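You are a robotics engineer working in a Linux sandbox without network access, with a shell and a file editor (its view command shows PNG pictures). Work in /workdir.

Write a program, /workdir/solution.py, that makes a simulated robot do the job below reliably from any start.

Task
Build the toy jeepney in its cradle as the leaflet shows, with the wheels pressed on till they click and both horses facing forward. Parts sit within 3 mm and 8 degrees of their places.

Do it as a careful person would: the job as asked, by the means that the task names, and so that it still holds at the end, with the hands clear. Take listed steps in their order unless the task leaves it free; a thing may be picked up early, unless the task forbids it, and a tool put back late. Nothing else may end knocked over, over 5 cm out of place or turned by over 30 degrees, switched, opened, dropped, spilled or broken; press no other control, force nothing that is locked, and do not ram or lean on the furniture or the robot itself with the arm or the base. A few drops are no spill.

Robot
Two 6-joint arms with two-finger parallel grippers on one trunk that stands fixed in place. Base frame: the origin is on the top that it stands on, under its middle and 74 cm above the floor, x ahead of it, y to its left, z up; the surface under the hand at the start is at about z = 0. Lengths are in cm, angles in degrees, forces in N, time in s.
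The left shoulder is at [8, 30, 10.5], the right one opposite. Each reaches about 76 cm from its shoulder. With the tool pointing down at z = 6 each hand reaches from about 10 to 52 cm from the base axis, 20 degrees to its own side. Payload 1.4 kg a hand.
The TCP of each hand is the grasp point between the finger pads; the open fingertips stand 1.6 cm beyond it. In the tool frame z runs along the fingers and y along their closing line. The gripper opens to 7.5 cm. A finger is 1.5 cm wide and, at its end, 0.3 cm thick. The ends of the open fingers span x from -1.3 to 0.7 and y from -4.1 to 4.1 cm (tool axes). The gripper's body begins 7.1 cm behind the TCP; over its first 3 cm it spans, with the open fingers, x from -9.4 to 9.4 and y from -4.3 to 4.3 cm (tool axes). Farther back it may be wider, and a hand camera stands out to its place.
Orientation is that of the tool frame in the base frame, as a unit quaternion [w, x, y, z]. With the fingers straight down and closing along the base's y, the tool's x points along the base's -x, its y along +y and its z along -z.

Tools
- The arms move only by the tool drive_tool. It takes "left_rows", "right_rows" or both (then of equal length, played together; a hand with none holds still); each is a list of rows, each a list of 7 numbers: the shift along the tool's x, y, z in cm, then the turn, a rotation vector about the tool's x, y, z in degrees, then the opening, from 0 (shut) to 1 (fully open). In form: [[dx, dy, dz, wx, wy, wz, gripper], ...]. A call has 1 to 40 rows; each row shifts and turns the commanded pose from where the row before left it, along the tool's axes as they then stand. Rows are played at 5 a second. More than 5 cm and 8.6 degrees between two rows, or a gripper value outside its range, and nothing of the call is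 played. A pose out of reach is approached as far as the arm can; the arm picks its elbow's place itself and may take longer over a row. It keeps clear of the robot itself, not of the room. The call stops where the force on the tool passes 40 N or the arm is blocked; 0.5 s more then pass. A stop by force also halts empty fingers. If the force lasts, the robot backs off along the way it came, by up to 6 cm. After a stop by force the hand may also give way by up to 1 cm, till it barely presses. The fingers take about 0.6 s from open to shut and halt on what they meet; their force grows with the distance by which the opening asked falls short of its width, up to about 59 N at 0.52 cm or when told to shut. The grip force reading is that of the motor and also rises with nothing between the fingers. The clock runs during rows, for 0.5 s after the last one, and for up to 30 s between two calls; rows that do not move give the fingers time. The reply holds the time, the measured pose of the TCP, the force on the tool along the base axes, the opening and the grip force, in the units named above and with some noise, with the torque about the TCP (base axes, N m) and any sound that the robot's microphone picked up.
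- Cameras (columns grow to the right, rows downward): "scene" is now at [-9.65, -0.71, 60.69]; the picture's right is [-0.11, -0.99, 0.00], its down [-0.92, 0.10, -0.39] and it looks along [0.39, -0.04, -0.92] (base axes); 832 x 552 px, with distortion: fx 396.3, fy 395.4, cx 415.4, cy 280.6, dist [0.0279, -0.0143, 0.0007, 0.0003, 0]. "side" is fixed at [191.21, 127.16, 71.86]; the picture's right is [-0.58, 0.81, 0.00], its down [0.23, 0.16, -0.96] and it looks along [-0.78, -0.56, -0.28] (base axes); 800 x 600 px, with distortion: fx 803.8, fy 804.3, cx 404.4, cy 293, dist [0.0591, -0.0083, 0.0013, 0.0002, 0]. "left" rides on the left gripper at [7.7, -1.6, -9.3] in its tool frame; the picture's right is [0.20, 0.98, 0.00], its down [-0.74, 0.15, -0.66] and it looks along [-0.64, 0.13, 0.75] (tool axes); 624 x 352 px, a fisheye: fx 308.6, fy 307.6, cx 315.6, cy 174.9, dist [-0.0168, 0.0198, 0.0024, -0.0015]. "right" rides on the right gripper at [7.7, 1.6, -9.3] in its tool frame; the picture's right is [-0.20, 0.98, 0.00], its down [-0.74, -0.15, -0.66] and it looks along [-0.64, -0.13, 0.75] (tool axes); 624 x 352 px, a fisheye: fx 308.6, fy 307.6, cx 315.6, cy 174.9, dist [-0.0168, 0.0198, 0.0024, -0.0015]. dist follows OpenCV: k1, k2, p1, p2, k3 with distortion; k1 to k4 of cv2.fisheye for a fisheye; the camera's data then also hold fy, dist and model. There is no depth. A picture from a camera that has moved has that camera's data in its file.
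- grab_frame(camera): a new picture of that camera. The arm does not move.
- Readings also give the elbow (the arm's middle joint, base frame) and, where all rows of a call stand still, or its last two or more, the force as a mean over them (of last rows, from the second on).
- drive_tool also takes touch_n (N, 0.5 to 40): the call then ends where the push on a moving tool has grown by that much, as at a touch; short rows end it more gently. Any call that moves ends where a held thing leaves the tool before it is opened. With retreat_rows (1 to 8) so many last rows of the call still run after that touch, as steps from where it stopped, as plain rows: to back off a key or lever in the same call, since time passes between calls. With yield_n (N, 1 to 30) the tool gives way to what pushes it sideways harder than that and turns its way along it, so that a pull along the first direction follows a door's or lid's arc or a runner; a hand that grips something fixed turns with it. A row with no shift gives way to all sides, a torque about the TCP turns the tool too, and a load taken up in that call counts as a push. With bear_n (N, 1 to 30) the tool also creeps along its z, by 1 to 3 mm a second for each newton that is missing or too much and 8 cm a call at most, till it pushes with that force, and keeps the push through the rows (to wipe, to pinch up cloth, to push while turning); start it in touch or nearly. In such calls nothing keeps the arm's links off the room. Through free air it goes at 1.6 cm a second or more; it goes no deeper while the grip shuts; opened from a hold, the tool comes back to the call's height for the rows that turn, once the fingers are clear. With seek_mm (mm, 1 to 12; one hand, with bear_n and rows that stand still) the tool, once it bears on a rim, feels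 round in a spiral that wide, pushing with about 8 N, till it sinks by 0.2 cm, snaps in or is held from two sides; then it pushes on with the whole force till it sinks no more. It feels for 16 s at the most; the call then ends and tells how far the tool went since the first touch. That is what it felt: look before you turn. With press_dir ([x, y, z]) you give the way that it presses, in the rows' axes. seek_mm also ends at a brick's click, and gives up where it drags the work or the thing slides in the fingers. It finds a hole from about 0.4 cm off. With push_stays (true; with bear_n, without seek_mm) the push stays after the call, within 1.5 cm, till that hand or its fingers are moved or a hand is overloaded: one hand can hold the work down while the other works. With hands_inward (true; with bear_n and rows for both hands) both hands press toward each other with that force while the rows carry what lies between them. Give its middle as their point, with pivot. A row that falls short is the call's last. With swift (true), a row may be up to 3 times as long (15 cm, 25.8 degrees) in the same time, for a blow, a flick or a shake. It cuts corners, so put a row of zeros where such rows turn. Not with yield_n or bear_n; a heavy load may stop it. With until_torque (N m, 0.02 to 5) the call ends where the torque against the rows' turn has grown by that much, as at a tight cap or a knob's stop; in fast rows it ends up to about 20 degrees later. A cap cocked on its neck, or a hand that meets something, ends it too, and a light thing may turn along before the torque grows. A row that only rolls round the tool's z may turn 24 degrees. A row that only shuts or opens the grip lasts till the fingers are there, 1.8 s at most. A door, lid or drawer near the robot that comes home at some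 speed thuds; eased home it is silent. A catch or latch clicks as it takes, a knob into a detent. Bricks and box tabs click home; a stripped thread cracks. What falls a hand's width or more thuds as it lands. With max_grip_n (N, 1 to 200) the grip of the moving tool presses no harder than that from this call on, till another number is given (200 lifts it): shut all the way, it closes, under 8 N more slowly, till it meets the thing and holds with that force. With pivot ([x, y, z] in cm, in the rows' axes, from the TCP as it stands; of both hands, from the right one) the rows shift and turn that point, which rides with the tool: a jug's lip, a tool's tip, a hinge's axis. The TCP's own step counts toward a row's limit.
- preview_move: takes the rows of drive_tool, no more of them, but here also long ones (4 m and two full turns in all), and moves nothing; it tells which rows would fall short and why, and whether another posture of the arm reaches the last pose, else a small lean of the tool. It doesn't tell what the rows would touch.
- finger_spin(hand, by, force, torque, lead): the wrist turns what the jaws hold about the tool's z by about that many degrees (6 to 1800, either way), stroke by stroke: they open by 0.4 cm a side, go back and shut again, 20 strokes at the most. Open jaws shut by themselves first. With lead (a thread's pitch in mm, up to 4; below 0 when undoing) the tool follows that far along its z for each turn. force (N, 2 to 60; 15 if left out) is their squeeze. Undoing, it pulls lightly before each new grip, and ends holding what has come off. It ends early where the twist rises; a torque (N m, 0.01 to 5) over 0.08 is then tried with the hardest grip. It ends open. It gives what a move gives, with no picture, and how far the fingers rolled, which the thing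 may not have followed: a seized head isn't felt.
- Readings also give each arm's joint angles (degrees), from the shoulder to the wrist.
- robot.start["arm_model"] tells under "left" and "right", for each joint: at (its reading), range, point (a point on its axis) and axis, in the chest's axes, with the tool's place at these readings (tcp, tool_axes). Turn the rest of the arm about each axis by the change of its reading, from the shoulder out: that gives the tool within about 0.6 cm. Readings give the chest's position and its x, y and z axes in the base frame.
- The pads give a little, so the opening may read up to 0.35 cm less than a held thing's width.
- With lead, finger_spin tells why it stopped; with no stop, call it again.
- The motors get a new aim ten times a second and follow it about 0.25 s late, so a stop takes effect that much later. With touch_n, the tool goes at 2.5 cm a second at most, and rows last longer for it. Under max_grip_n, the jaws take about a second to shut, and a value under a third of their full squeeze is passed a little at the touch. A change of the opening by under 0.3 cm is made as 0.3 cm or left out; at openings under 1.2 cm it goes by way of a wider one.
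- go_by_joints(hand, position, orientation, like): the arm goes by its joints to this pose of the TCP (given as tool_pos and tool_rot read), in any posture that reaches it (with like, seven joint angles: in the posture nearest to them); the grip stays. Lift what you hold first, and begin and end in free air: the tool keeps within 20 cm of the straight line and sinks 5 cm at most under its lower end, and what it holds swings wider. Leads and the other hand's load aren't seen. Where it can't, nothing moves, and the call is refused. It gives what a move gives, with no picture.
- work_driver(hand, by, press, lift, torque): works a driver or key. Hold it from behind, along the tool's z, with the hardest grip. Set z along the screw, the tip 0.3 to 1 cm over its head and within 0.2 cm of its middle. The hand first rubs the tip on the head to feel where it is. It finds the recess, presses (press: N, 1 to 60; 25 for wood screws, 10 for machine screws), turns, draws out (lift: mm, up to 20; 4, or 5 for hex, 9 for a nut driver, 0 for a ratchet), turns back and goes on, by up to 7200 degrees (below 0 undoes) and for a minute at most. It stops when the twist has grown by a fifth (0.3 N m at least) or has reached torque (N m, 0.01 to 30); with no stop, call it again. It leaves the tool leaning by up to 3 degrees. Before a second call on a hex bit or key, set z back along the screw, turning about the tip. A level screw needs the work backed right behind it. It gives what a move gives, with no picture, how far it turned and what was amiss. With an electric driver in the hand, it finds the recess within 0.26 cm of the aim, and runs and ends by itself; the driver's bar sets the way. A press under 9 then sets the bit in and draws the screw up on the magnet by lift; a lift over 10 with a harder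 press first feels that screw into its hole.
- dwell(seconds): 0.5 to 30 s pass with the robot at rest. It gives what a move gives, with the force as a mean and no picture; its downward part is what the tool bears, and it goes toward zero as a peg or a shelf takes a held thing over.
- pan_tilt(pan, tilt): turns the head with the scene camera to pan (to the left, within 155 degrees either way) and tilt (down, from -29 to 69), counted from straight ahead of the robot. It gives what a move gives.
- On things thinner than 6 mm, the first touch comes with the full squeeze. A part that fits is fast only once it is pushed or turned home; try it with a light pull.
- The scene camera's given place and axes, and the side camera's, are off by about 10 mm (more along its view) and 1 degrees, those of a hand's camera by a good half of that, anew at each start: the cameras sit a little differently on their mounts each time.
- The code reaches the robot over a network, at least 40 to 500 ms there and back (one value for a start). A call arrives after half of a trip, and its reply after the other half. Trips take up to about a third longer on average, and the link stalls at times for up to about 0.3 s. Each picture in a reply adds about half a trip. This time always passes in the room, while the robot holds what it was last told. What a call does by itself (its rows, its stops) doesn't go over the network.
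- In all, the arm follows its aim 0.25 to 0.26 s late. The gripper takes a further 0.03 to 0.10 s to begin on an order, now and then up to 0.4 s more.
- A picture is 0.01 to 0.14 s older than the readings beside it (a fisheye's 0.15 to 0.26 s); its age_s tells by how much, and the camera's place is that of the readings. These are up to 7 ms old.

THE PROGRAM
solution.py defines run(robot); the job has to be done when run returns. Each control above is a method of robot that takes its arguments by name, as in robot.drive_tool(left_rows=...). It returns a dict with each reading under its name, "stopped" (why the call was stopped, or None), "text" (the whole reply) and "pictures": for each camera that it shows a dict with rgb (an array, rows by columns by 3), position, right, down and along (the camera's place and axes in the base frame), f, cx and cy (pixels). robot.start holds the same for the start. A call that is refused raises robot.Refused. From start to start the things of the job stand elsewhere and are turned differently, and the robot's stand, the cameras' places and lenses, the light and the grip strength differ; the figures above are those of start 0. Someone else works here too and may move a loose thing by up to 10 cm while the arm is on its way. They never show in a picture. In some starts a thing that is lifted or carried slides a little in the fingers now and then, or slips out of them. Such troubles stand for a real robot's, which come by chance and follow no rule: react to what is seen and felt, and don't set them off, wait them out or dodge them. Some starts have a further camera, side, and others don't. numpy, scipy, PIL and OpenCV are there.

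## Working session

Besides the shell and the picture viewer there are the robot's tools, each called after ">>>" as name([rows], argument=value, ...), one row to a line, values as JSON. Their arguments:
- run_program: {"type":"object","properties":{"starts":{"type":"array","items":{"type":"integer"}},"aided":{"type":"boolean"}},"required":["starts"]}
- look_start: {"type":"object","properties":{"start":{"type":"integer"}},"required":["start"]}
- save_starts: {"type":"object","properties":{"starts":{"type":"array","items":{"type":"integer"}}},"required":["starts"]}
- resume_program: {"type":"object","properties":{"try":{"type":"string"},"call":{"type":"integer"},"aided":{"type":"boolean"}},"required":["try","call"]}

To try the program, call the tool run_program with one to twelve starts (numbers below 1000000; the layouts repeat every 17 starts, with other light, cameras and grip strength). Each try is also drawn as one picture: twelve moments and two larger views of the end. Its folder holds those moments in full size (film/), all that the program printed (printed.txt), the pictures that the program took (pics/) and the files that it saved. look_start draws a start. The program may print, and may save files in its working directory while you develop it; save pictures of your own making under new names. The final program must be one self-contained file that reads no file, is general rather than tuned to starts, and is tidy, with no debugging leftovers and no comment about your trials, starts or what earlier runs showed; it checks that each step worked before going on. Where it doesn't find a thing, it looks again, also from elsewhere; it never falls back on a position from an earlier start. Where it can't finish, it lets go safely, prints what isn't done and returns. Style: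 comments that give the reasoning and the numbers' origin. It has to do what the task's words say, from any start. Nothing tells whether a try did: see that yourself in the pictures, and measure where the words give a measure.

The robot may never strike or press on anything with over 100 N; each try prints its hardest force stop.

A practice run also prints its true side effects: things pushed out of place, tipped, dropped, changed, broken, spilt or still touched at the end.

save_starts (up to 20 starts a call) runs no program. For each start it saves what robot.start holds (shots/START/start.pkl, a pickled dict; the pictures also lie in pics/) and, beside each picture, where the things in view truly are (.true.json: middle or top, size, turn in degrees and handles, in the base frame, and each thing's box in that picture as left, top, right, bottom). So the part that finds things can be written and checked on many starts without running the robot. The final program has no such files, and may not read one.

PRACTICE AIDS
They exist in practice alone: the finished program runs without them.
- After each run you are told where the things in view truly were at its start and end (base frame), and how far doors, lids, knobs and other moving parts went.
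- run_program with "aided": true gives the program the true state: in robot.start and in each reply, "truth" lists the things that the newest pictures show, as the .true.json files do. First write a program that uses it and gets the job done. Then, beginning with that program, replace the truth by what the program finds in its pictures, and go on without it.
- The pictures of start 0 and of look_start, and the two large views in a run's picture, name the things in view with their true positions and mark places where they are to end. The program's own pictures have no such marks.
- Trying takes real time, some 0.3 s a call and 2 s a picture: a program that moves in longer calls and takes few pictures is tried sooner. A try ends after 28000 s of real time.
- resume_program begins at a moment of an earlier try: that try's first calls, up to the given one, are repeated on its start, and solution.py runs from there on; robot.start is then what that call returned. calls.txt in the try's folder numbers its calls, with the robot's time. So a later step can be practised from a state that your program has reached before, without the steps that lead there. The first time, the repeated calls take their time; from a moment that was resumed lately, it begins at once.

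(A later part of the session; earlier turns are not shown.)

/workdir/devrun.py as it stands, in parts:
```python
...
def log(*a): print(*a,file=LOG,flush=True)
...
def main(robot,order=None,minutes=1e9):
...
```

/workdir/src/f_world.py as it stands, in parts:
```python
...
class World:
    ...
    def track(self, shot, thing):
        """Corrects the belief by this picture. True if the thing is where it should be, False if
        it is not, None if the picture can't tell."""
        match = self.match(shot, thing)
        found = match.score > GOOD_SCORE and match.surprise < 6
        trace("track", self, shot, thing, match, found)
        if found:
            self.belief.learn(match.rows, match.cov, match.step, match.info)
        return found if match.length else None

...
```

```bash
cd /workdir; for k in 3 5 13 2; do echo == $k; grep -E "SETBACK|MOVE|LEFT|drag|SIM" /tmp/fk/$k/log.txt | cut -c1-130 | head -14; done; grep -B14 -A3 "LET FALL" /tmp/fk/3/log.txt | cut -c1-170; cat o1.txt | tail -1 | cut -c1-300
```

```text
== 3
  19   23.9   0.4m    drag 76.40 33.10 3.28 -8.39 7.11 0.00 4.41 1.07 3.27 -0.55 -2.57 1.34
  31   51.4   0.8m MOVE bench left cost 14.5 grip 4.95 -0.00 2.15 | -163.1 0.0 76.1 skew -16 0 0 to chassis
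  39   61.5   0.8m    SETBACK out of reach
  39   61.5   0.8m MOVE bench left cost 2.8 grip 4.94 -0.00 2.20 | -163.2 0.0 76.0 skew 0 0 0 to chassis
   SIM LET FALL bench (0, 0, 0)
  49   74.0   0.9m   LEFT bench 0.00 0.00 0.00 | 0.0 0.0 0.0
  49   74.0   1.1m MOVE bench left cost 20.7 grip 4.95 -0.00 2.15 | -163.1 0.0 76.1 skew -16 0 35 to chassis
  69   99.6   1.3m   LEFT bench 0.01 -0.03 -0.00 | 0.1 -0.1 0.5
  69   99.6   1.3m MOVE windscreen left cost 2.1 grip 0.00 -2.84 5.73 | -110.4 110.4 29.6 skew 0 0 0 to chassis
  89  125.2   1.5m   LEFT windscreen 0.00 -0.01 0.00 | -0.1 0.0 -0.1
  89  125.2   1.5m MOVE bonnet left cost 0.5 grip -0.40 0.00 3.01 | 0.0 160.0 0.0 skew 0 0 0 to chassis
 109  151.4   1.6m   LEFT bonnet 0.00 -0.00 0.00 | -0.0 -0.0 0.0
 109  151.4   1.6m MOVE horse left cost 1.4 grip -0.45 0.00 2.76 | 0.0 160.0 0.0 skew 0 0 0 to bonnet
 127  176.2   1.8m   LEFT horse -0.00 -0.00 -0.00 | -0.2 -0.3 -0.4
== 5
  19   21.3   0.5m    drag 68.17 37.45 3.60 -2.53 -4.31 0.00 -3.18 0.66 3.60 -0.24 2.94 -0.93
  30   45.7   0.8m MOVE bench left cost 10.2 grip -0.75 0.00 2.15 | 0.0 130.0 -0.0 skew 16 0 0 to chassis
  48   74.5   1.0m   LEFT bench -0.02 0.02 -0.01 | -0.0 0.3 0.3
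  48   74.5   1.0m MOVE bench left cost 1.5 grip -0.25 0.00 2.52 | 0.0 170.0 0.0 skew 0 0 0 to chassis
  68  100.5   1.1m   LEFT bench 0.01 -0.01 0.00 | 0.3 -0.0 -0.0
  68  100.5   1.2m    drag 73.47 53.27 4.36 -10.46 -3.40 0.00 3.49 3.10 4.36 -0.67 -2.42 1.40
   SIM HIT bonnet -0.2
  79  126.2   1.3m    drag 73.41 53.24 4.36 -10.46 -3.40 0.00 3.50 3.09 4.36 -0.68 -2.41 1.39
   SIM HIT bonnet -0.2
  89  145.8   1.4m MOVE bonnet left cost 12.6 grip 2.75 0.00 2.80 | 163.1 0.0 -76.1 skew -8 0 0 to table
 105  169.2   1.5m   LEFT bonnet -0.00 -0.01 -0.00 | -0.1 0.0 -0.2
 105  169.2   1.5m MOVE bonnet left cost 0.1 grip -0.10 0.00 3.10 | 0.0 180.0 0.0 skew 0 0 0 to chassis
 124  201.9   1.7m   LEFT bonnet -0.00 -0.00 0.00 | -0.0 -0.0 -0.0
== 13
  18   19.5   0.4m    drag 70.61 54.55 3.45 -8.25 7.28 0.00 3.43 0.99 3.45 1.63 1.86 -1.35
  28   41.3   0.5m    drag 61.04 61.97 3.59 -10.11 4.34 0.00 4.08 0.68 3.60 -0.32 -2.92 0.92
   SIM HIT bench -0.3
  40   63.5   0.6m    drag 61.10 61.96 3.60 -10.11 4.34 0.00 4.08 0.68 3.60 -0.33 -2.92 0.92
   SIM HIT bench -0.3
  52   90.3   0.8m    drag 61.10 61.96 3.60 -10.11 4.34 0.00 4.08 0.68 3.60 -0.33 -2.92 0.92
  64  113.9   1.0m MOVE bench left cost 8.0 grip -0.40 0.00 2.46 | 0.0 160.0 0.0 skew -16 0 0 to chassis
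  81  138.0   1.2m   LEFT bench 0.01 0.01 0.00 | 0.2 0.0 0.0
  81  138.0   1.2m MOVE bench left cost 4.8 grip -2.86 0.00 2.28 | 0.0 140.0 0.0 skew 0 0 0 to chassis
 102  162.5   1.4m   LEFT bench -0.00 0.01 -0.00 | 0.1 0.1 0.2
 102  162.5   1.4m MOVE bonnet left cost 7.1 grip 0.66 0.00 2.83 | 169.1 0.0 -61.6 skew 0 0 0 to table
 118  189.9   1.6m   LEFT bonnet 0.00 0.01 -0.00 | -0.0 0.0 0.1
 118  189.9   1.6m MOVE bonnet left cost 0.1 grip -0.25 0.00 3.07 | 0.0 170.0 0.0 skew 0 0 0 to chassis
 137  218.8   1.8m   LEFT bonnet -0.00 -0.00 0.00 | -0.0 -0.0 -0.0
== 2
  19   23.9   0.3m    drag 72.36 14.06 3.47 -4.37 -2.44 0.00 -4.12 1.06 3.46 0.13 2.46 -1.14
  28   40.9   0.3m    drag 72.38 14.06 3.46 -4.37 -2.44 0.00 -4.12 1.06 3.46 0.13 2.46 -1.14
  38   55.3   0.4m    SETBACK the bench cannot be reached
  38   55.3   0.4m    SETBACK the bench cannot be reached
  38   55.3   0.5m    SETBACK the bench cannot be reached
  38   55.3   0.5m    SETBACK the bench cannot be reached
  38   55.3   0.5m    SETBACK the bench cannot be reached
  38   55.3   0.5m    SETBACK the bench cannot be reached
  38   55.3   0.5m    SETBACK the bench cannot be reached
  38   55.3   0.6m    SETBACK the bench cannot be reached
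  38   55.3   0.6m MOVE bench left cost 2.1 grip -0.40 0.00 2.46 | 0.0 160.0 -0.0 skew 0 0 0 to chassis
  56   79.9   0.7m   LEFT bench 0.00 -0.01 0.00 | 0.1 0.1 -0.1
  56   79.9   0.7m MOVE windscreen left cost 1.9 grip -0.54 0.00 5.33 | 0.0 150.0 0.0 skew 0 0 0 to chassis
  73  100.0   0.8m   LEFT windscreen -0.00 0.00 -0.00 | 0.0 0.1 0.1
  39   61.5   0.8m   gripped 1.5 of 1.5 off -0.04 0.05 -0.02 | 0.3 0.1 0.1
  39   61.5   0.8m    SETBACK out of reach
  39   61.5   0.8m MOVE bench left cost 2.8 grip 4.94 -0.00 2.20 | -163.2 0.0 76.0 skew 0 0 0 to chassis
  40   64.6   0.8m l rows 12  lag 0.03 -0.06 -0.03 | 0.1 -0.1 0.0 F 0 0 0 w 1.5  
  41   64.6   0.8m   look hand 1.03/0.1/764, bench 0.94/1.5/212, chassis 0.79/0.3/784, left board 0.88/0.4/158, right board 0.90/0.5/229 || true 5.7 -1.8 8.2 yaw 0 err -0
  42   66.6   0.8m l rows 4  lag -0.03 0.01 -0.03 | -0.1 0.0 -0.1 F 0 0 0 w 1.5  
  43   66.6   0.9m   look hand 1.04/0.1/755, bench 0.87/1.2/201, chassis 0.84/0.2/729, right board 0.92/0.4/251 || true 5.9 -2.0 7.3 yaw -0 err -0.27 -0.07 -0.25
  44   68.2   0.9m l rows 2  lag -0.01 -0.01 -0.07 | -0.0 -0.1 0.1 F 0 0 0 w 1.5  
  44   68.2   0.9m   hover -0.03 -0.03 1.08 | 0.1 -0.1 0.1 in hand -1.14 0.00 5.10 | 161.0 0.3 -80.2
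  45   69.9   0.9m l rows 5  lag -0.05 0.05 0.04 | -0.0 -0.1 -0.1 F 0 0 0 w 1.5  
  45   69.9   0.9m   seated 0.11 0.07 0.39 | -0.1 0.1 -0.1 in hand -1.14 0.00 5.10 | 161.0 0.3 -80.2
  46   71.2   0.9m l rows 3  lag -0.05 -0.05 0.05 | 0.0 0.0 0.1 F 0 0 0 w 1.5  
  46   71.2   0.9m   seated 0.00 -0.11 -0.04 | 0.1 0.1 0.1 in hand -1.14 0.00 5.10 | 161.0 0.3 -80.2
  47   71.2   0.9m   look hand 1.04/0.1/744, bench 0.89/0.6/171, chassis 0.82/0.2/616, right board 0.95/0.1/343 || true 5.9 -1.8 6.0 yaw 0 err -0.31 -0.08 -0.27
   SIM LET FALL bench (0, 0, 0)
  48   74.0   0.9m l rows 8  lag 0.01 0.01 -0.00 | 0.0 0.1 0.1 F 0 0 0 w 2.3  
  49   74.0   0.9m   look hand 1.03/0.1/699, chassis 0.79/0.2/652, bench! 0.18/4.6/169, left board 0.79/0.2/131, right board 0.92/0.5/213 || true 8.9 -4.8 1.1 yaw 18 err 
  49   74.0   0.9m   LEFT bench 0.00 0.00 0.00 | 0.0 0.0 0.0
3 MISSING wheel,wheel,bench,panel,wheel,wheel,panel,roof,sign 130s robot 232s rss 233MB 72:LET FALL bench (0, 0, 0)
```

```bash
cd /workdir; sed -i 's/found = match.score > GOOD_SCORE and match.surprise < 6/found = bool(match.score > GOOD_SCORE and match.surprise < 6)/' src/f_world.py; cat > solution.py <<'EOF'
import sys,os; sys.path.insert(0,'/workdir')
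os.environ['OMP_NUM_THREADS']=os.environ['OPENBLAS_NUM_THREADS']='1'
import devrun
from devrun import *
cv2.setNumThreads(1)
A=list(range(14)); Bs=[4,5,6,7,12,13]; C=[8,9,10,11]
PLAN={1:A,7:A,6:[6,7,12,13,4,5],8:Bs,0:C+[6],4:C+[7,12,13],10:[7,12,13]+C,2:[4,5,7],3:[4,5,6],5:[7,12,13,4],13:[4,5,7],16:[4,5,7,12,13]}
def run(robot):
    k=int(os.getcwd().split('start')[-1].split('_')[0])
    main(robot,PLAN.get(k,A),40)
EOF
```

```text
(no output)
```

>>> run_program(starts=[1,7,6,8,0,4,10,2,3,5,13,16], aided=true)

```text
start 1: the program ran to its end; ended at 665 s after 463 calls; force stops 0; side effects: none; picture: runs/011_start1/film.png
truly, at the start (base frame, cm): side panel middle [18.8, 52.6, 3.9], turned 5.0 degrees; toy horse middle [32.2, 54.4, 2.6], turned 95.0 degrees; toy bench middle [13.6, 68.1, 1.1], turned -70.0 degrees; side panel middle [24.0, 11.0, 3.9], turned -3.0 degrees; toy horse middle [37.4, 9.6, 2.6], turned -93.0 degrees; toy bench middle [23.0, 74.3, 1.1], turned -66.0 degrees; windscreen middle [32.8, 46.7, 3.9], turned 5.0 degrees; toy bonnet middle [38.5, 79.7, 2.0], turned 34.0 degrees; toy roof middle [43.7, -4.7, 1.5], turned 92.0 degrees; route sign middle [36.9, 26.4, 1.3], turned 100.0 degrees; toy wheel middle [15.2, 44.2, 3.0], turned 5.0 degrees; toy wheel middle [23.7, 45.0, 3.0], turned 5.0 degrees; toy wheel middle [20.1, 19.2, 3.0], turned 177.0 degrees; toy wheel middle [28.6, 18.8, 3.0], turned 177.0 degrees; jeepney chassis middle [31.1, 35.0, 3.8], turned 0.0 degrees; jeepney leaflet middle [60.1, 36.3, 13.3], turned -92.0 degrees
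truly, at the end (base frame, cm): side panel middle [34.8, 38.6, 8.3], turned 0.0 degrees; toy horse middle [32.2, 54.4, 2.6], turned 95.0 degrees; toy bench middle [36.7, 33.2, 5.9], turned 180.0 degrees; side panel middle [35.2, 31.5, 7.9], turned 0.0 degrees; toy horse middle [37.4, 9.6, 2.6], turned -93.0 degrees; toy bench middle [36.7, 37.0, 5.9], turned 180.0 degrees; windscreen middle [26.7, 35.1, 7.9], turned 0.0 degrees; toy bonnet middle [22.3, 35.1, 6.8], turned 0.0 degrees; toy roof middle [34.3, 35.3, 12.3], turned -2.0 degrees; route sign middle [26.1, -5.2, 1.3], turned 1.0 degrees; toy wheel middle [22.2, 40.1, 3.0], turned 180.0 degrees; toy wheel middle [38.2, 40.1, 3.0], turned 0.0 degrees; toy wheel middle [22.2, 30.0, 3.0], turned 180.0 degrees; toy wheel middle [38.2, 30.0, 3.0], turned 180.0 degrees; jeepney chassis middle [31.1, 35.1, 3.8], turned 0.0 degrees; parts board middle [23.2, 49.0, 0.8], turned -85.0 degrees
time up

start 7: the program ran to its end; ended at 655 s after 442 calls; force stops 0; side effects: jeep roof is still touched; picture: runs/011_start7/film.png
truly, at the start (base frame, cm): side panel middle [27.9, 53.2, 3.9], turned 5.0 degrees; toy horse middle [41.3, 55.0, 2.6], turned 95.0 degrees; toy bench middle [42.6, 38.1, 1.1], turned 162.0 degrees; side panel middle [22.6, -1.5, 3.9], turned 11.0 degrees; toy horse middle [36.0, 0.5, 2.6], turned -79.0 degrees; toy bench middle [52.6, 59.4, 1.1], turned 69.0 degrees; windscreen middle [41.9, 47.3, 3.9], turned 5.0 degrees; toy bonnet middle [9.0, 59.0, 2.0], turned -122.0 degrees; toy roof middle [43.2, -21.1, 1.5], turned 62.0 degrees; route sign middle [38.0, 15.6, 1.3], turned 64.0 degrees; toy wheel middle [24.3, 44.9, 3.0], turned 5.0 degrees; toy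 wheel middle [32.8, 45.6, 3.0], turned 5.0 degrees; toy wheel middle [16.9, 5.5, 3.0], turned -169.0 degrees; toy wheel middle [25.2, 7.2, 3.0], turned -169.0 degrees; parts board middle [32.2, 49.5, 0.8], turned -85.0 degrees; parts board middle [25.8, 3.2, 0.8], turned -79.0 degrees
truly, at the end (base frame, cm): side panel middle [40.1, 28.6, 8.3], turned 0.0 degrees; toy horse middle [41.4, 55.0, 2.6], turned 95.0 degrees; toy bench middle [41.8, 23.1, 5.9], turned -180.0 degrees; side panel middle [40.4, 21.5, 8.3], turned 1.0 degrees; toy horse middle [36.2, 0.5, 2.6], turned -79.0 degrees; toy bench middle [41.8, 27.0, 5.9], turned 0.0 degrees; windscreen middle [31.7, 25.0, 7.9], turned 1.0 degrees; toy bonnet middle [27.4, 24.9, 6.8], turned 0.0 degrees; toy roof middle [39.3, 25.5, 13.0], turned 0.0 degrees; route sign middle [38.0, 15.6, 1.3], turned 64.0 degrees; toy wheel middle [27.2, 30.0, 3.0], turned 0.0 degrees; toy wheel middle [43.2, 30.1, 3.0], turned 0.0 degrees; toy wheel middle [27.2, 19.9, 3.0], turned -180.0 degrees; toy wheel middle [43.2, 20.0, 3.0], turned -180.0 degrees; jeepney chassis middle [36.1, 25.0, 3.8], turned 0.0 degrees; jeepney leaflet middle [63.6, 26.2, 13.3], turned -89.0 degrees
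time up

start 6: the program ran to its end; ended at 318 s after 171 calls; force stops 0; side effects: none; picture: runs/011_start6/film.png
truly, at the start (base frame, cm): side panel middle [43.6, 33.1, 3.9], turned -30.0 degrees; toy horse middle [55.6, 27.0, 2.6], turned 60.0 degrees; toy bench middle [70.7, 27.1, 1.1], turned 8.0 degrees; side panel middle [12.2, 10.8, 3.9], turned -57.0 degrees; toy horse middle [19.0, -0.9, 2.6], turned -147.0 degrees; toy bench middle [55.1, 49.6, 1.1], turned 39.0 degrees; windscreen middle [51.8, 20.3, 3.9], turned -30.0 degrees; toy bonnet middle [33.5, 50.9, 2.0], turned -78.0 degrees; toy roof middle [4.2, -12.1, 1.5], turned -141.0 degrees; route sign middle [56.6, 9.2, 1.3], turned 118.0 degrees; toy wheel middle [35.9, 28.3, 3.0], turned -30.0 degrees; toy wheel middle [43.2, 24.1, 3.0], turned -30.0 degrees; toy wheel middle [16.6, 18.8, 3.0], turned 123.0 degrees; toy wheel middle [21.2, 11.6, 3.0], turned 123.0 degrees; parts board middle [45.0, 27.6, 0.8], turned -120.0 degrees; jeepney chassis middle [36.1, 13.4, 3.8], turned -45.0 degrees
truly, at the end (base frame, cm): side panel middle [43.6, 33.1, 3.9], turned -30.0 degrees; toy horse middle [29.7, 22.1, 10.0], turned -44.0 degrees; toy bench middle [41.5, 10.7, 5.9], turned -45.0 degrees; side panel middle [12.2, 10.8, 3.9], turned -57.0 degrees; toy horse middle [27.4, 19.8, 10.0], turned -45.0 degrees; toy bench middle [38.8, 8.0, 5.9], turned -45.0 degrees; windscreen middle [33.0, 16.5, 7.9], turned -45.0 degrees; toy bonnet middle [29.9, 19.6, 6.8], turned -45.0 degrees; toy roof middle [4.2, -12.1, 1.5], turned -141.0 degrees; route sign middle [56.6, 9.2, 1.3], turned 118.0 degrees; toy wheel middle [35.9, 28.3, 3.0], turned -30.0 degrees;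 toy wheel middle [43.2, 24.1, 3.0], turned -30.0 degrees; toy wheel middle [16.6, 18.8, 3.0], turned 123.0 degrees; toy wheel middle [21.2, 11.6, 3.0], turned 123.0 degrees; jeepney chassis middle [36.1, 13.4, 3.8], turned -45.0 degrees; parts board middle [45.0, 27.7, 0.8], turned -120.0 degrees

start 8: the program ran to its end; ended at 252 s after 153 calls; force stops 0; side effects: none; picture: runs/011_start8/film.png
truly, at the start (base frame, cm): side panel middle [58.0, 28.7, 3.9], turned -44.0 degrees; toy horse middle [68.3, 19.9, 2.6], turned 46.0 degrees; toy bench middle [68.1, 33.3, 1.1], turned 158.0 degrees; side panel middle [23.4, 2.5, 3.9], turned -56.0 degrees; toy horse middle [30.4, -9.0, 2.6], turned -146.0 degrees; toy bench middle [69.9, 48.1, 1.1], turned 2.0 degrees; windscreen middle [63.0, 14.3, 3.9], turned -44.0 degrees; toy bonnet middle [52.3, 53.6, 2.0], turned -52.0 degrees; toy roof middle [21.1, -23.9, 1.5], turned -36.0 degrees; route sign middle [14.3, -9.9, 1.3], turned -122.0 degrees; toy wheel middle [49.4, 25.9, 3.0], turned -43.0 degrees; toy wheel middle [55.5, 20.0, 3.0], turned -43.0 degrees; toy wheel middle [27.6, 10.6, 3.0], turned 124.0 degrees; toy wheel middle [32.4, 3.5, 3.0], turned 124.0 degrees; jeepney chassis middle [43.2, 13.4, 3.8], turned -45.0 degrees; parts board middle [58.1, 23.1, 0.8], turned -134.0 degrees
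truly, at the end (base frame, cm): side panel middle [58.6, 28.3, 3.9], turned -44.0 degrees; toy horse middle [36.9, 22.0, 10.0], turned -45.0 degrees; toy bench middle [48.7, 10.7, 5.9], turned 135.0 degrees; side panel middle [23.4, 2.5, 3.9], turned -56.0 degrees; toy horse middle [34.6, 19.7, 10.0], turned -45.0 degrees; toy bench middle [45.9, 7.9, 5.9], turned -45.0 degrees; windscreen middle [40.1, 16.4, 7.9], turned -45.0 degrees; toy bonnet middle [37.1, 19.5, 6.8], turned -45.0 degrees; toy roof middle [21.1, -23.9, 1.5], turned -36.0 degrees; route sign middle [14.3, -9.9, 1.3], turned -122.0 degrees; toy wheel middle [49.7, 25.8, 3.0], turned 137.0 degrees; toy wheel middle [55.8, 19.9, 3.0], turned 136.0 degrees; toy wheel middle [27.6, 10.5, 3.0], turned 124.0 degrees; toy wheel middle [32.4, 3.5, 3.0], turned 124.0 degrees; jeepney chassis middle [43.3, 13.3, 3.8], turned -45.0 degrees; parts board middle [29.0, 1.4, 0.8], turned -146.0 degrees

start 0: the program ran to its end; ended at 321 s after 148 calls; force stops 3, the hardest at 43 N; side effects: none; picture: runs/011_start0/film.png
truly, at the start (base frame, cm): side panel middle [37.3, 23.8, 3.9], turned -50.0 degrees; toy horse middle [46.6, 14.0, 2.6], turned 40.0 degrees; toy bench middle [60.1, 12.7, 1.1], turned 65.0 degrees; side panel middle [8.5, -16.2, 3.9], turned -42.0 degrees; toy horse middle [18.1, -25.6, 2.6], turned -132.0 degrees; toy bench middle [59.3, 21.9, 1.1], turned -135.0 degrees; windscreen middle [40.7, 9.0, 3.9], turned -50.0 degrees; toy bonnet middle [39.5, 42.0, 2.0], turned -93.0 degrees; toy roof middle [-9.7, -25.1, 1.5], turned -150.0 degrees; route sign middle [36.2, 4.0, 1.3], turned -144.0 degrees; toy wheel middle [28.4, 21.9, 3.0], turned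 -50.0 degrees; toy wheel middle [33.9, 15.4, 3.0], turned -50.0 degrees; toy wheel middle [10.6, -7.3, 3.0], turned 138.0 degrees; toy wheel middle [17.0, -13.0, 3.0], turned 138.0 degrees; parts board middle [36.8, 18.1, 0.8], turned -140.0 degrees; jeepney leaflet middle [43.5, -23.8, 13.3], turned -134.0 degrees
truly, at the end (base frame, cm): side panel middle [34.6, -1.3, 7.9], turned -45.0 degrees; toy horse middle [46.6, 14.0, 2.6], turned 40.0 degrees; toy bench middle [60.1, 12.7, 1.1], turned 65.0 degrees; side panel middle [29.6, -6.2, 7.9], turned -45.0 degrees; toy horse middle [18.1, -25.6, 2.6], turned -132.0 degrees; toy bench middle [59.3, 21.9, 1.1], turned -135.0 degrees; windscreen middle [40.7, 9.0, 3.9], turned -50.0 degrees; toy bonnet middle [39.5, 42.0, 2.0], turned -93.0 degrees; toy roof middle [31.3, -3.1, 11.9], turned -45.0 degrees; route sign middle [26.3, 1.9, 12.9], turned 134.0 degrees; toy wheel middle [28.4, 21.9, 3.0], turned -50.0 degrees; toy wheel middle [33.9, 15.4, 3.0], turned -50.0 degrees; toy wheel middle [10.6, -7.3, 3.0], turned 138.0 degrees; toy wheel middle [17.0, -13.0, 3.0], turned 138.0 degrees; jeepney chassis middle [29.1, -0.8, 3.8], turned -45.0 degrees; parts board middle [36.8, 18.1, 0.8], turned -140.0 degrees
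6 windscreen Setback('there is no way to bring the windscreen to its place')

start 4: the program ran to its end; ended at 764 s after 452 calls; force stops 0; side effects: none; picture: runs/011_start4/film.png
truly, at the start (base frame, cm): side panel middle [55.0, 45.1, 3.9], turned -45.0 degrees; toy horse middle [65.0, 36.1, 2.6], turned 45.0 degrees; toy bench middle [54.7, 23.9, 1.1], turned 114.0 degrees; side panel middle [25.9, 4.1, 3.9], turned -27.0 degrees; toy horse middle [37.6, -2.7, 2.6], turned -117.0 degrees; toy bench middle [66.4, 46.4, 1.1], turned 149.0 degrees; windscreen middle [59.6, 30.6, 3.9], turned -45.0 degrees; toy bonnet middle [56.1, 61.3, 2.0], turned 63.0 degrees; toy roof middle [16.4, -8.4, 1.5], turned -51.0 degrees; route sign middle [41.9, 9.8, 1.8], turned -58.0 degrees; toy wheel middle [46.3, 42.5, 3.0], turned -45.0 degrees; toy wheel middle [52.3, 36.5, 3.0], turned -45.0 degrees; toy wheel middle [25.8, 13.2, 3.0], turned 153.0 degrees; toy wheel middle [33.3, 9.3, 3.0], turned 153.0 degrees; parts board middle [31.3, 5.8, 0.8], turned -117.0 degrees; jeepney leaflet middle [59.7, -2.1, 13.3], turned -133.0 degrees
truly, at the end (base frame, cm): side panel middle [48.8, 20.1, 7.9], turned -45.0 degrees; toy horse middle [65.0, 36.0, 2.6], turned 45.0 degrees; toy bench middle [54.7, 23.9, 1.1], turned 114.0 degrees; side panel middle [43.1, 10.7, 4.7], turned -49.0 degrees; toy horse middle [37.7, -2.7, 2.6], turned -117.0 degrees; toy bench middle [66.4, 46.4, 1.1], turned 149.0 degrees; windscreen middle [59.6, 30.6, 3.9], turned -45.0 degrees; toy bonnet middle [56.1, 61.3, 2.0], turned 63.0 degrees; toy roof middle [45.6, 18.3, 9.4], turned -45.0 degrees; route sign middle [41.0, 9.5, 1.9], turned -61.0 degrees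; toy wheel middle [46.3, 42.6, 3.0], turned -45.0 degrees; toy wheel middle [52.3, 36.5, 3.0], turned -45.0 degrees; toy wheel middle [25.8, 13.1, 3.0], turned 153.0 degrees; toy wheel middle [33.4, 9.3, 3.0], turned 153.0 degrees; jeepney leaflet middle [59.7, -2.1, 13.3], turned -133.0 degrees; parts board middle [31.3, 5.8, 0.8], turned -117.0 degrees
10 roof Setback('the roof does not go into its place')
time up

start 10: the program ran to its end; ended at 393 s after 255 calls; force stops 0; side effects: none; picture: runs/011_start10/film.png
truly, at the start (base frame, cm): side panel middle [30.2, 57.5, 3.9], turned -3.0 degrees; toy horse middle [43.7, 57.4, 2.6], turned 87.0 degrees; toy bench middle [37.7, 67.3, 1.1], turned -3.0 degrees; side panel middle [29.9, 10.3, 3.9], turned -1.0 degrees; toy horse middle [43.4, 9.2, 2.6], turned -91.0 degrees; toy bench middle [40.1, 75.7, 1.1], turned 96.0 degrees; windscreen middle [43.3, 49.7, 3.9], turned -3.0 degrees; toy bonnet middle [21.1, 73.2, 2.0], turned 113.0 degrees; toy roof middle [21.6, -5.1, 1.5], turned 132.0 degrees; route sign middle [37.4, 26.5, 1.3], turned -147.0 degrees; toy wheel middle [25.5, 49.7, 3.0], turned -3.0 degrees; toy wheel middle [33.9, 49.3, 3.0], turned -3.0 degrees; toy wheel middle [25.8, 18.4, 3.0], turned 178.0 degrees; toy wheel middle [34.3, 18.2, 3.0], turned 178.0 degrees; parts board middle [34.0, 53.3, 0.8], turned -93.0 degrees; jeepney chassis middle [31.1, 35.0, 3.8], turned 0.0 degrees
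truly, at the end (base frame, cm): side panel middle [35.3, 38.5, 7.9], turned 0.0 degrees; toy horse middle [20.4, 36.5, 10.0], turned 1.0 degrees; toy bench middle [37.7, 67.3, 1.1], turned -3.0 degrees; side panel middle [35.3, 31.5, 7.9], turned 0.0 degrees; toy horse middle [20.4, 33.3, 10.0], turned 0.0 degrees; toy bench middle [40.1, 75.7, 1.1], turned 96.0 degrees; windscreen middle [43.3, 49.7, 3.9], turned -3.0 degrees; toy bonnet middle [22.3, 34.9, 6.8], turned 0.0 degrees; toy roof middle [34.2, 35.1, 11.9], turned 0.0 degrees; route sign middle [27.1, 35.2, 12.9], turned 180.0 degrees; toy wheel middle [25.5, 49.8, 3.0], turned -3.0 degrees; toy wheel middle [34.0, 49.3, 3.0], turned -3.0 degrees; toy wheel middle [25.8, 18.4, 3.0], turned 179.0 degrees; toy wheel middle [34.3, 18.2, 3.0], turned 179.0 degrees; jeepney chassis middle [31.1, 35.0, 3.8], turned 0.0 degrees; parts board middle [34.0, 53.3, 0.8], turned -93.0 degrees

start 2: the program ran to its end; ended at 361 s after 207 calls; force stops 0; side effects: none; picture: runs/011_start2/film.png
truly, at the start (base frame, cm): side panel middle [54.2, 37.0, 3.9], turned -44.0 degrees; toy horse middle [64.5, 28.2, 2.6], turned 46.0 degrees; toy bench middle [56.9, 12.0, 1.1], turned 158.0 degrees; side panel middle [21.6, 2.3, 3.9], turned -43.0 degrees; toy horse middle [31.0, -7.4, 2.6], turned -133.0 degrees; toy bench middle [76.0, 17.6, 1.1], turned -127.0 degrees; windscreen middle [59.2, 22.6, 3.9], turned -44.0 degrees; toy bonnet middle [74.8, 37.4, 2.0], turned 136.0 degrees; toy roof middle [18.6, -16.8, 1.5], turned -79.0 degrees; route sign middle [45.2, 25.2, 1.3], turned 67.0 degrees; toy wheel middle [45.6, 34.1, 3.0], turned -43.0 degrees; toy wheel middle [51.8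, 28.3, 3.0], turned -43.0 degrees; toy wheel middle [23.9, 11.1, 3.0], turned 137.0 degrees; toy wheel middle [30.1, 5.3, 3.0], turned 137.0 degrees; jeepney chassis middle [43.2, 13.4, 3.8], turned -45.0 degrees; parts board middle [54.4, 31.3, 0.8], turned -134.0 degrees
truly, at the end (base frame, cm): side panel middle [49.6, 39.5, 3.9], turned -49.0 degrees; toy horse middle [59.0, 29.7, 2.6], turned 41.0 degrees; toy bench middle [45.9, 8.0, 5.9], turned 135.0 degrees; side panel middle [21.6, 2.3, 3.9], turned -43.0 degrees; toy horse middle [31.0, -7.4, 2.6], turned -133.0 degrees; toy bench middle [75.9, 17.4, 1.1], turned -126.0 degrees; windscreen middle [51.3, 26.9, 1.6], turned 131.0 degrees; toy bonnet middle [37.0, 19.5, 6.8], turned -45.0 degrees; toy roof middle [18.6, -16.8, 1.5], turned -79.0 degrees; route sign middle [45.2, 25.2, 1.3], turned 67.0 degrees; toy wheel middle [40.5, 37.9, 3.0], turned 131.0 degrees; toy wheel middle [46.0, 31.4, 3.0], turned 131.0 degrees; toy wheel middle [23.9, 11.1, 3.0], turned 137.0 degrees; toy wheel middle [30.1, 5.3, 3.0], turned 137.0 degrees; jeepney chassis middle [43.2, 13.4, 3.8], turned -45.0 degrees; parts board middle [49.2, 33.9, 0.8], turned -139.0 degrees
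5 bench Setback('it took too many moves')

start 3: the program ran to its end; ended at 740 s after 505 calls; force stops 0; side effects: none; picture: runs/011_start3/film.png
truly, at the start (base frame, cm): side panel middle [58.2, 33.5, 3.9], turned -55.0 degrees; toy horse middle [66.6, 22.9, 2.6], turned 35.0 degrees; toy bench middle [79.4, 28.9, 1.1], turned -64.0 degrees; side panel middle [24.1, 1.7, 3.9], turned -45.0 degrees; toy horse middle [33.2, -8.3, 2.6], turned -135.0 degrees; toy bench middle [79.2, 47.6, 1.1], turned 165.0 degrees; windscreen middle [60.3, 18.4, 3.9], turned -55.0 degrees; toy bonnet middle [42.8, 55.9, 2.0], turned -21.0 degrees; toy roof middle [26.3, -17.3, 1.5], turned 121.0 degrees; route sign middle [33.5, 28.8, 1.3], turned -151.0 degrees; toy wheel middle [49.2, 32.3, 3.0], turned -55.0 degrees; toy wheel middle [54.1, 25.4, 3.0], turned -55.0 degrees; toy wheel middle [26.8, 10.4, 3.0], turned 135.0 degrees; toy wheel middle [32.8, 4.4, 3.0], turned 135.0 degrees; jeepney chassis middle [46.7, 16.9, 3.8], turned -45.0 degrees; parts board middle [57.3, 27.9, 0.8], turned -145.0 degrees
truly, at the end (base frame, cm): side panel middle [58.2, 33.5, 3.9], turned -55.0 degrees; toy horse middle [66.6, 22.9, 2.6], turned 35.0 degrees; toy bench middle [79.4, 29.0, 1.1], turned -64.0 degrees; side panel middle [24.1, 1.7, 3.9], turned -45.0 degrees; toy horse middle [33.2, -8.3, 2.6], turned -135.0 degrees; toy bench middle [52.3, 14.3, 5.9], turned 136.0 degrees; windscreen middle [60.3, 18.4, 3.9], turned -55.0 degrees; toy bonnet middle [42.8, 55.9, 2.0], turned -21.0 degrees; toy roof middle [26.3, -17.3, 1.5], turned 121.0 degrees; route sign middle [33.5, 28.8, 1.3], turned -151.0 degrees; toy wheel middle [49.2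, 32.3, 3.0], turned -55.0 degrees; toy wheel middle [54.1, 25.4, 3.0], turned -55.0 degrees; toy wheel middle [26.8, 10.4, 3.0], turned 135.0 degrees; toy wheel middle [32.8, 4.4, 3.0], turned 135.0 degrees; jeepney leaflet middle [61.2, -9.1, 13.3], turned -137.0 degrees; parts board middle [29.8, 1.7, 0.8], turned -135.0 degrees
4 bench Setback('the bench cannot be reached')
5 bench Setback('the bench does not go into its place')
time up

start 5: the program ran to its end; ended at 417 s after 170 calls; force stops 0; side effects: none; picture: runs/011_start5/film.png
truly, at the start (base frame, cm): side panel middle [51.8, 39.0, 3.9], turned -48.0 degrees; toy horse middle [61.3, 29.4, 2.6], turned 42.0 degrees; toy bench middle [36.6, 60.5, 1.1], turned -164.0 degrees; side panel middle [17.2, 9.4, 3.9], turned -46.0 degrees; toy horse middle [26.1, -0.8, 2.6], turned -136.0 degrees; toy bench middle [68.2, 43.1, 1.1], turned 90.0 degrees; windscreen middle [55.6, 24.3, 3.9], turned -48.0 degrees; toy bonnet middle [76.9, 56.3, 2.0], turned 143.0 degrees; toy roof middle [11.8, -11.7, 1.5], turned 21.0 degrees; route sign middle [20.8, 10.0, 2.1], turned -146.0 degrees; toy wheel middle [43.0, 36.9, 3.0], turned -48.0 degrees; toy wheel middle [48.6, 30.5, 3.0], turned -48.0 degrees; toy wheel middle [20.0, 18.0, 3.0], turned 134.0 degrees; toy wheel middle [25.9, 11.9, 3.0], turned 134.0 degrees; jeepney leaflet middle [61.1, 1.2, 13.3], turned -134.0 degrees; parts board middle [22.9, 9.3, 0.8], turned -136.0 degrees
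truly, at the end (base frame, cm): side panel middle [51.8, 39.0, 3.9], turned -48.0 degrees; toy horse middle [61.3, 29.4, 2.6], turned 42.0 degrees; toy bench middle [45.8, 15.1, 5.9], turned 135.0 degrees; side panel middle [17.2, 9.4, 3.9], turned -46.0 degrees; toy horse middle [26.1, -0.8, 2.6], turned -136.0 degrees; toy bench middle [68.2, 43.1, 1.1], turned 90.0 degrees; windscreen middle [55.6, 24.3, 3.9], turned -48.0 degrees; toy bonnet middle [76.4, 56.2, 2.0], turned 144.0 degrees; toy roof middle [11.8, -11.7, 1.5], turned 21.0 degrees; route sign middle [20.8, 10.0, 2.1], turned -146.0 degrees; toy wheel middle [43.0, 36.9, 3.0], turned -48.0 degrees; toy wheel middle [48.6, 30.5, 3.0], turned -48.0 degrees; toy wheel middle [20.0, 18.0, 3.0], turned 134.0 degrees; toy wheel middle [25.9, 11.9, 3.0], turned 134.0 degrees; jeepney chassis middle [43.2, 20.5, 3.8], turned -45.0 degrees; jeepney leaflet middle [61.1, 1.2, 13.3], turned -134.0 degrees
7 bonnet Setback('it took too many moves')
12 horse Setback('there is no way to bring the horse to its place')
13 horse Setback('there is no way to bring the horse to its place')

start 13: the program crashed; ended at 175 s after 64 calls; force stops 0; side effects: none; picture: runs/011_start13/film.png
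truly, at the start (base frame, cm): side panel middle [50.8, 49.5, 3.9], turned -50.0 degrees; toy horse middle [60.0, 39.5, 2.6], turned 40.0 degrees; toy bench middle [65.9, 28.3, 1.1], turned -46.0 degrees; side panel middle [21.8, 11.1, 3.9], turned -39.0 degrees; toy horse middle [31.8, 2.0, 2.6], turned -129.0 degrees; toy bench middle [73.9, 51.6, 1.1], turned -48.0 degrees; windscreen middle [54.0, 34.6, 3.9], turned -50.0 degrees; toy bonnet middle [61.9, 51.9, 2.0], turned -129.0 degrees; toy roof middle [20.8, -14.3, 1.5], turned -141.0 degrees; route sign middle [25.7, 24.4, 0.4], turned 152.0 degrees; toy wheel middle [41.9, 47.6, 3.0], turned -50.0 degrees; toy wheel middle [47.3, 41.1, 3.0], turned -50.0 degrees; toy wheel middle [23.6, 20.0, 3.0], turned 141.0 degrees; toy wheel middle [30.1, 14.7, 3.0], turned 141.0 degrees; parts board middle [50.3, 43.8, 0.8], turned -140.0 degrees; jeepney leaflet middle [62.1, -0.9, 13.3], turned -140.0 degrees
truly, at the end (base frame, cm): side panel middle [50.8, 49.5, 3.9], turned -50.0 degrees; toy horse middle [60.0, 39.5, 2.6], turned 40.0 degrees; toy bench middle [65.9, 28.3, 1.1], turned -46.0 degrees; side panel middle [21.8, 11.1, 3.9], turned -39.0 degrees; toy horse middle [31.8, 2.0, 2.6], turned -129.0 degrees; toy bench middle [73.9, 51.6, 1.1], turned -48.0 degrees; windscreen middle [54.0, 34.6, 3.9], turned -50.0 degrees; toy bonnet middle [61.9, 51.9, 2.0], turned -129.0 degrees; toy roof middle [20.8, -14.3, 1.5], turned -141.0 degrees; route sign middle [25.7, 24.4, 0.4], turned 152.0 degrees; toy wheel middle [41.9, 47.6, 3.0], turned -50.0 degrees; toy wheel middle [47.3, 41.1, 3.0], turned -50.0 degrees; toy wheel middle [23.6, 20.0, 3.0], turned 141.0 degrees; toy wheel middle [30.1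, 14.7, 3.0], turned 141.0 degrees
Traceback (most recent call last):
  File "solution.py", line 10, in run
    main(robot,PLAN.get(k,A),40)
    ~~~~^^^^^^^^^^^^^^^^^^^^^^^^
  File "/workdir/devrun.py", line 66, in main
    B=Builder(R); B.survey(); steps=B.steps()
                  ~~~~~~~~^^
  File "/workdir/src/k_scout.py", line 48, in survey
    self.search(thing, () if thing.known else shots)
    ~~~~~~~~~~~^^^^^^^^^^^^^^^^^^^^^^^^^^^^^^^^^^^^^
  File "/workdir/src/k_scout.py", line 159, in search
    raise Setback(f"the {thing.kind} was not found")
load.Setback: the sign was not found

start 16: the program ran to its end; ended at 908 s after 324 calls; force stops 0; side effects: none; picture: runs/011_start16/film.png
truly, at the start (base frame, cm): side panel middle [56.3, 33.2, 3.9], turned -50.0 degrees; toy horse middle [65.5, 23.3, 2.6], turned 40.0 degrees; toy bench middle [61.4, 42.3, 1.1], turned 113.0 degrees; side panel middle [14.6, 5.5, 3.9], turned -29.0 degrees; toy horse middle [26.1, -1.7, 2.6], turned -119.0 degrees; toy bench middle [80.7, 30.8, 1.1], turned 3.0 degrees; windscreen middle [59.7, 18.3, 3.9], turned -50.0 degrees; toy bonnet middle [68.6, 51.9, 2.0], turned 37.0 degrees; toy roof middle [24.4, -22.9, 1.5], turned 77.0 degrees; route sign middle [60.6, 8.7, 1.3], turned -35.0 degrees; toy wheel middle [47.4, 31.3, 3.0], turned -50.0 degrees; toy wheel middle [52.9, 24.8, 3.0], turned -50.0 degrees; toy wheel middle [14.8, 14.6, 3.0], turned 151.0 degrees; toy wheel middle [22.2, 10.5, 3.0], turned 151.0 degrees; jeepney chassis middle [43.2, 13.4, 3.8], turned -45.0 degrees; parts board middle [55.8, 27.5, 0.8], turned -140.0 degrees
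truly, at the end (base frame, cm): side panel middle [56.3, 33.2, 3.9], turned -50.0 degrees; toy horse middle [65.5, 23.3, 2.6], turned 40.0 degrees; toy bench middle [45.9, 8.0, 5.9], turned 135.0 degrees; side panel middle [14.6, 5.5, 3.9], turned -29.0 degrees; toy horse middle [26.1, -1.7, 2.6], turned -119.0 degrees; toy bench middle [80.2, 30.7, 1.1], turned 5.0 degrees; windscreen middle [59.7, 18.3, 3.9], turned -50.0 degrees; toy bonnet middle [69.3, 50.5, 2.0], turned 61.0 degrees; toy roof middle [24.3, -32.1, 1.5], turned 78.0 degrees; route sign middle [60.6, 8.7, 1.3], turned -35.0 degrees; toy wheel middle [47.4, 31.3, 3.0], turned -50.0 degrees; toy wheel middle [52.9, 24.8, 3.0], turned -50.0 degrees; toy wheel middle [14.8, 14.6, 3.0], turned 151.0 degrees; toy wheel middle [22.2, 10.5, 3.0], turned 151.0 degrees; parts board middle [55.8, 27.5, 0.8], turned -140.0 degrees; jeepney chassis middle [43.2, 13.4, 3.8], turned -45.0 degrees
5 bench Setback('the bench is not where it was')
7 bonnet Setback('the bonnet is not where it was')
time up
```

```bash
cd /workdir
for k in 1 7; do echo == $k; grep -E "SETBACK|MOVE|LEFT|END|press" runs/011_start$k/log.txt | cut -c1-125; done
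```

```text
== 1
  18   17.8   1.4m MOVE wheel left cost 2.4 grip 0.00 0.05 0.90 | -127.3 127.3 0.0 skew 0 0 0 to chassis
  28   49.0   2.7m    SETBACK the wheel sits in the fingers otherwise than planned
  28   49.0   2.8m MOVE wheel left cost 8.4 grip 0.00 0.01 0.87 | 127.2 -127.0 0.3 skew 0 0 0 to left board
  38   64.5   3.8m   LEFT wheel 0.17 0.03 0.00 | -1.5 0.0 0.8
  38   64.5   3.8m MOVE wheel left cost 2.4 grip 0.00 0.05 0.90 | -127.3 127.3 0.0 skew 0 0 0 to chassis
  55   87.4   5.3m    press 10 0.50 0.23 0.25 0.01 -0.76 0.40 -0.19
  61   94.9   5.8m    press 10 0.52 0.34 0.24 -0.00 -0.81 1.01 -0.70
  69  104.3   6.5m    press 10 -0.15 0.80 0.19 -0.00 -0.54 1.56 -0.79
  70  106.1   6.6m    press 16 -0.46 1.15 0.49 -0.04 -0.96 0.87 0.52
  71  107.7   6.7m    press 22 -0.79 1.51 0.88 -0.01 -2.33 0.68 0.86
  74  111.7   7.1m MOVE wheel left cost 0.8 grip -0.00 0.05 0.90 | -127.3 127.3 -0.0 skew 0 0 0 to chassis
  91  136.6   8.5m    press 10 0.58 0.19 0.09 0.01 -0.16 0.31 -0.34
  98  145.7   9.1m    press 10 0.63 0.19 0.10 -0.06 -0.48 0.35 0.23
 106  155.5   9.8m    press 10 -0.17 0.87 0.09 -0.13 0.05 1.95 0.00
 107  157.3  10.0m    press 16 -0.56 1.31 0.14 0.05 -0.30 1.00 0.52
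 110  161.2  10.3m MOVE wheel left cost 0.6 grip 0.00 0.05 0.90 | -127.3 127.3 0.0 skew 0 0 0 to chassis
 126  188.0  11.9m    press 10 0.01 0.76 -0.22 -0.16 0.15 2.51 0.06
 127  189.6  12.1m    press 16 -0.28 1.17 -0.18 -0.14 0.42 0.89 -0.56
 130  193.2  12.7m MOVE sign left cost 5.0 grip 0.00 0.10 2.60 | 127.3 127.3 -0.0 skew 0 0 0 to table
 146  236.7  14.9m   LEFT sign -0.10 0.04 0.11 | -0.9 0.3 -0.4
 146  236.7  14.9m MOVE wheel left cost 0.8 grip 0.00 0.05 0.90 | -127.3 127.3 0.0 skew 0 0 0 to chassis
 163  260.8  16.8m    press 10 -0.30 0.93 -0.07 -0.07 -0.11 2.12 -0.34
 164  262.2  16.9m    press 16 -0.62 1.30 0.01 -0.17 -0.56 1.27 -1.25
 167  265.6  17.3m MOVE bench left cost 0.8 grip -0.10 0.00 2.55 | 0.0 180.0 -0.0 skew 0 0 0 to chassis
 190  301.9  19.5m   LEFT bench 0.00 -0.02 0.00 | -0.7 -0.2 -0.1
 190  301.9  19.5m MOVE bench left cost 1.2 grip -0.25 0.00 2.52 | 0.0 170.0 0.0 skew 0 0 0 to chassis
 214  337.1  21.3m   LEFT bench 0.01 -0.01 0.00 | 0.7 -0.0 -0.2
 214  337.1  21.3m MOVE windscreen left cost 0.2 grip 0.00 -0.10 5.90 | -127.3 127.3 0.0 skew 0 0 0 to chassis
 233  364.4  22.9m   LEFT windscreen 0.02 -0.04 -0.00 | -0.5 -0.3 -0.4
 233  364.4  22.9m MOVE bonnet left cost 7.7 grip -0.66 0.00 2.83 | 0.0 140.0 0.0 skew 0 0 0 to table
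 250  390.2  24.0m   LEFT bonnet 0.09 0.13 0.16 | 0.2 -0.4 -0.4
 250  390.2  24.0m MOVE bonnet left cost 0.8 grip -2.10 0.00 3.20 | 0.0 180.0 0.0 skew 0 0 0 to chassis
 282  431.4  25.9m   LEFT bonnet -0.08 0.03 -0.00 | 0.0 -0.2 -0.0
 282  431.4  26.0m MOVE panel left cost 0.1 grip -0.25 0.00 5.87 | 0.0 170.0 0.0 skew 0 0 0 to chassis
 305  465.9  28.1m   LEFT panel -0.01 -0.00 0.00 | -0.2 -0.0 0.2
 305  465.9  28.1m MOVE panel left cost 0.1 grip -0.25 0.00 5.87 | 0.0 170.0 0.0 skew 0 0 0 to chassis
 340  512.8  31.3m   LEFT panel -0.02 -0.04 -0.00 | 0.2 -0.3 1.8
 340  512.8  31.3m MOVE roof left cost 6.1 grip 1.20 0.00 3.05 | 0.0 180.0 0.0 skew 0 0 20 to chassis
 405  594.2  35.6m    SETBACK the roof does not go into its place
 405  594.2  35.6m MOVE roof left cost 0.2 grip 0.85 0.02 3.19 | -0.1 164.2 -1.2 skew 0 0 0 to chassis
 460  659.4  39.8m   LEFT roof -0.18 0.05 0.40 | 0.2 3.2 0.5
 460  659.4  39.8m MOVE roof left cost 0.3 grip 1.05 0.00 3.02 | 0.0 170.0 0.0 skew 0 0 0 to chassis
END real 2401.381847381592 cpu 152.840682455
== 7
  25   50.2   2.9m MOVE wheel left cost 0.6 grip 0.00 0.05 0.90 | -127.3 127.3 0.0 skew 0 0 0 to chassis
  42   74.2   4.5m    press 10 -0.23 0.96 0.03 -0.07 0.25 2.66 -0.16
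  45   77.5   4.7m MOVE wheel left cost 0.8 grip 0.00 0.05 0.90 | -127.3 127.3 0.0 skew 0 0 0 to chassis
  61   98.8   6.1m    press 10 -0.21 0.94 -0.18 -0.13 0.29 1.94 0.18
  62  100.4   6.3m    press 16 -0.61 1.39 -0.20 -0.22 0.45 0.72 0.38
  65  103.9   6.5m MOVE wheel left cost 0.6 grip -0.00 0.05 0.90 | -127.3 127.3 -0.0 skew 0 0 0 to chassis
  83  132.3   8.1m    press 10 -0.00 0.55 -0.26 -0.13 -0.02 1.06 -0.14
  84  134.0   8.3m    press 16 -0.29 0.86 -0.37 -0.01 0.84 0.60 -0.41
  87  137.8   8.5m MOVE wheel left cost 0.8 grip 0.00 0.05 0.90 | -127.3 127.3 0.0 skew 0 0 0 to chassis
 105  163.4  10.1m    press 10 -0.19 1.00 -0.21 -0.17 0.30 2.26 -0.26
 106  165.2  10.3m    press 16 -0.66 1.53 -0.21 -0.26 0.05 1.01 -1.35
 109  168.8  10.6m MOVE bench left cost 0.8 grip -0.10 0.00 2.55 | 0.0 180.0 0.0 skew 0 0 0 to chassis
 131  199.9  12.6m   LEFT bench -0.05 -0.00 -0.00 | -0.1 0.4 -0.1
 131  199.9  12.6m MOVE bench left cost 3.2 grip -2.74 0.00 2.38 | 0.0 150.0 0.0 skew 0 0 0 to chassis
 152  231.1  14.8m   LEFT bench 0.06 -0.03 0.01 | -0.4 0.6 0.4
 158  246.8  15.7m MOVE windscreen left cost 0.1 grip 0.00 -0.10 5.90 | -127.3 127.3 0.0 skew 0 0 0 to chassis
 179  276.6  18.2m   LEFT windscreen 0.04 -0.02 -0.00 | -0.4 -0.3 -0.7
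 179  276.6  18.3m MOVE bonnet left cost 5.5 grip 0.10 0.00 3.10 | 180.0 0.0 -0.0 skew 0 0 0 to table
 196  309.2  20.2m   LEFT bonnet 0.19 0.03 0.17 | 0.1 -0.9 0.1
 196  309.2  20.2m MOVE bonnet left cost 0.5 grip -0.40 0.00 3.01 | 0.0 160.0 0.0 skew 0 0 0 to chassis
 221  353.6  22.3m   LEFT bonnet -0.06 0.01 -0.00 | -0.0 -0.2 -0.1
 221  353.6  22.3m MOVE panel left cost 0.1 grip -0.25 0.00 5.87 | 0.0 170.0 0.0 skew 0 0 0 to chassis
 241  382.9  23.9m   LEFT panel 0.00 0.04 0.00 | -0.7 0.6 0.7
 241  382.9  23.9m MOVE panel left cost 0.1 grip -0.25 0.00 5.87 | 0.0 170.0 0.0 skew 0 0 0 to chassis
 298  457.7  28.3m    SETBACK the panel does not go into its place
 298  457.7  28.3m MOVE panel left cost 0.1 grip -0.39 -0.01 5.96 | -0.4 167.3 -0.3 skew 0 0 0 to chassis
 360  529.9  33.3m    SETBACK the panel does not go into its place
 360  529.9  33.3m MOVE panel left cost 0.3 grip -0.42 -0.06 5.99 | 0.3 159.5 0.2 skew 0 0 0 to chassis
 409  591.2  37.3m   LEFT panel -0.19 0.06 0.10 | 1.2 3.3 -0.4
 409  591.2  37.3m MOVE roof right cost 5.3 grip 1.20 0.00 3.05 | 0.0 180.0 0.0 skew 0 0 0 to table
 426  625.1  38.7m   LEFT roof -0.03 0.16 -0.08 | 0.2 1.1 0.3
 426  625.1  38.8m MOVE roof left cost 0.3 grip 1.05 0.00 3.02 | 0.0 170.0 0.0 skew 0 0 0 to chassis
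END real 2400.763988494873 cpu 169.400957647
```

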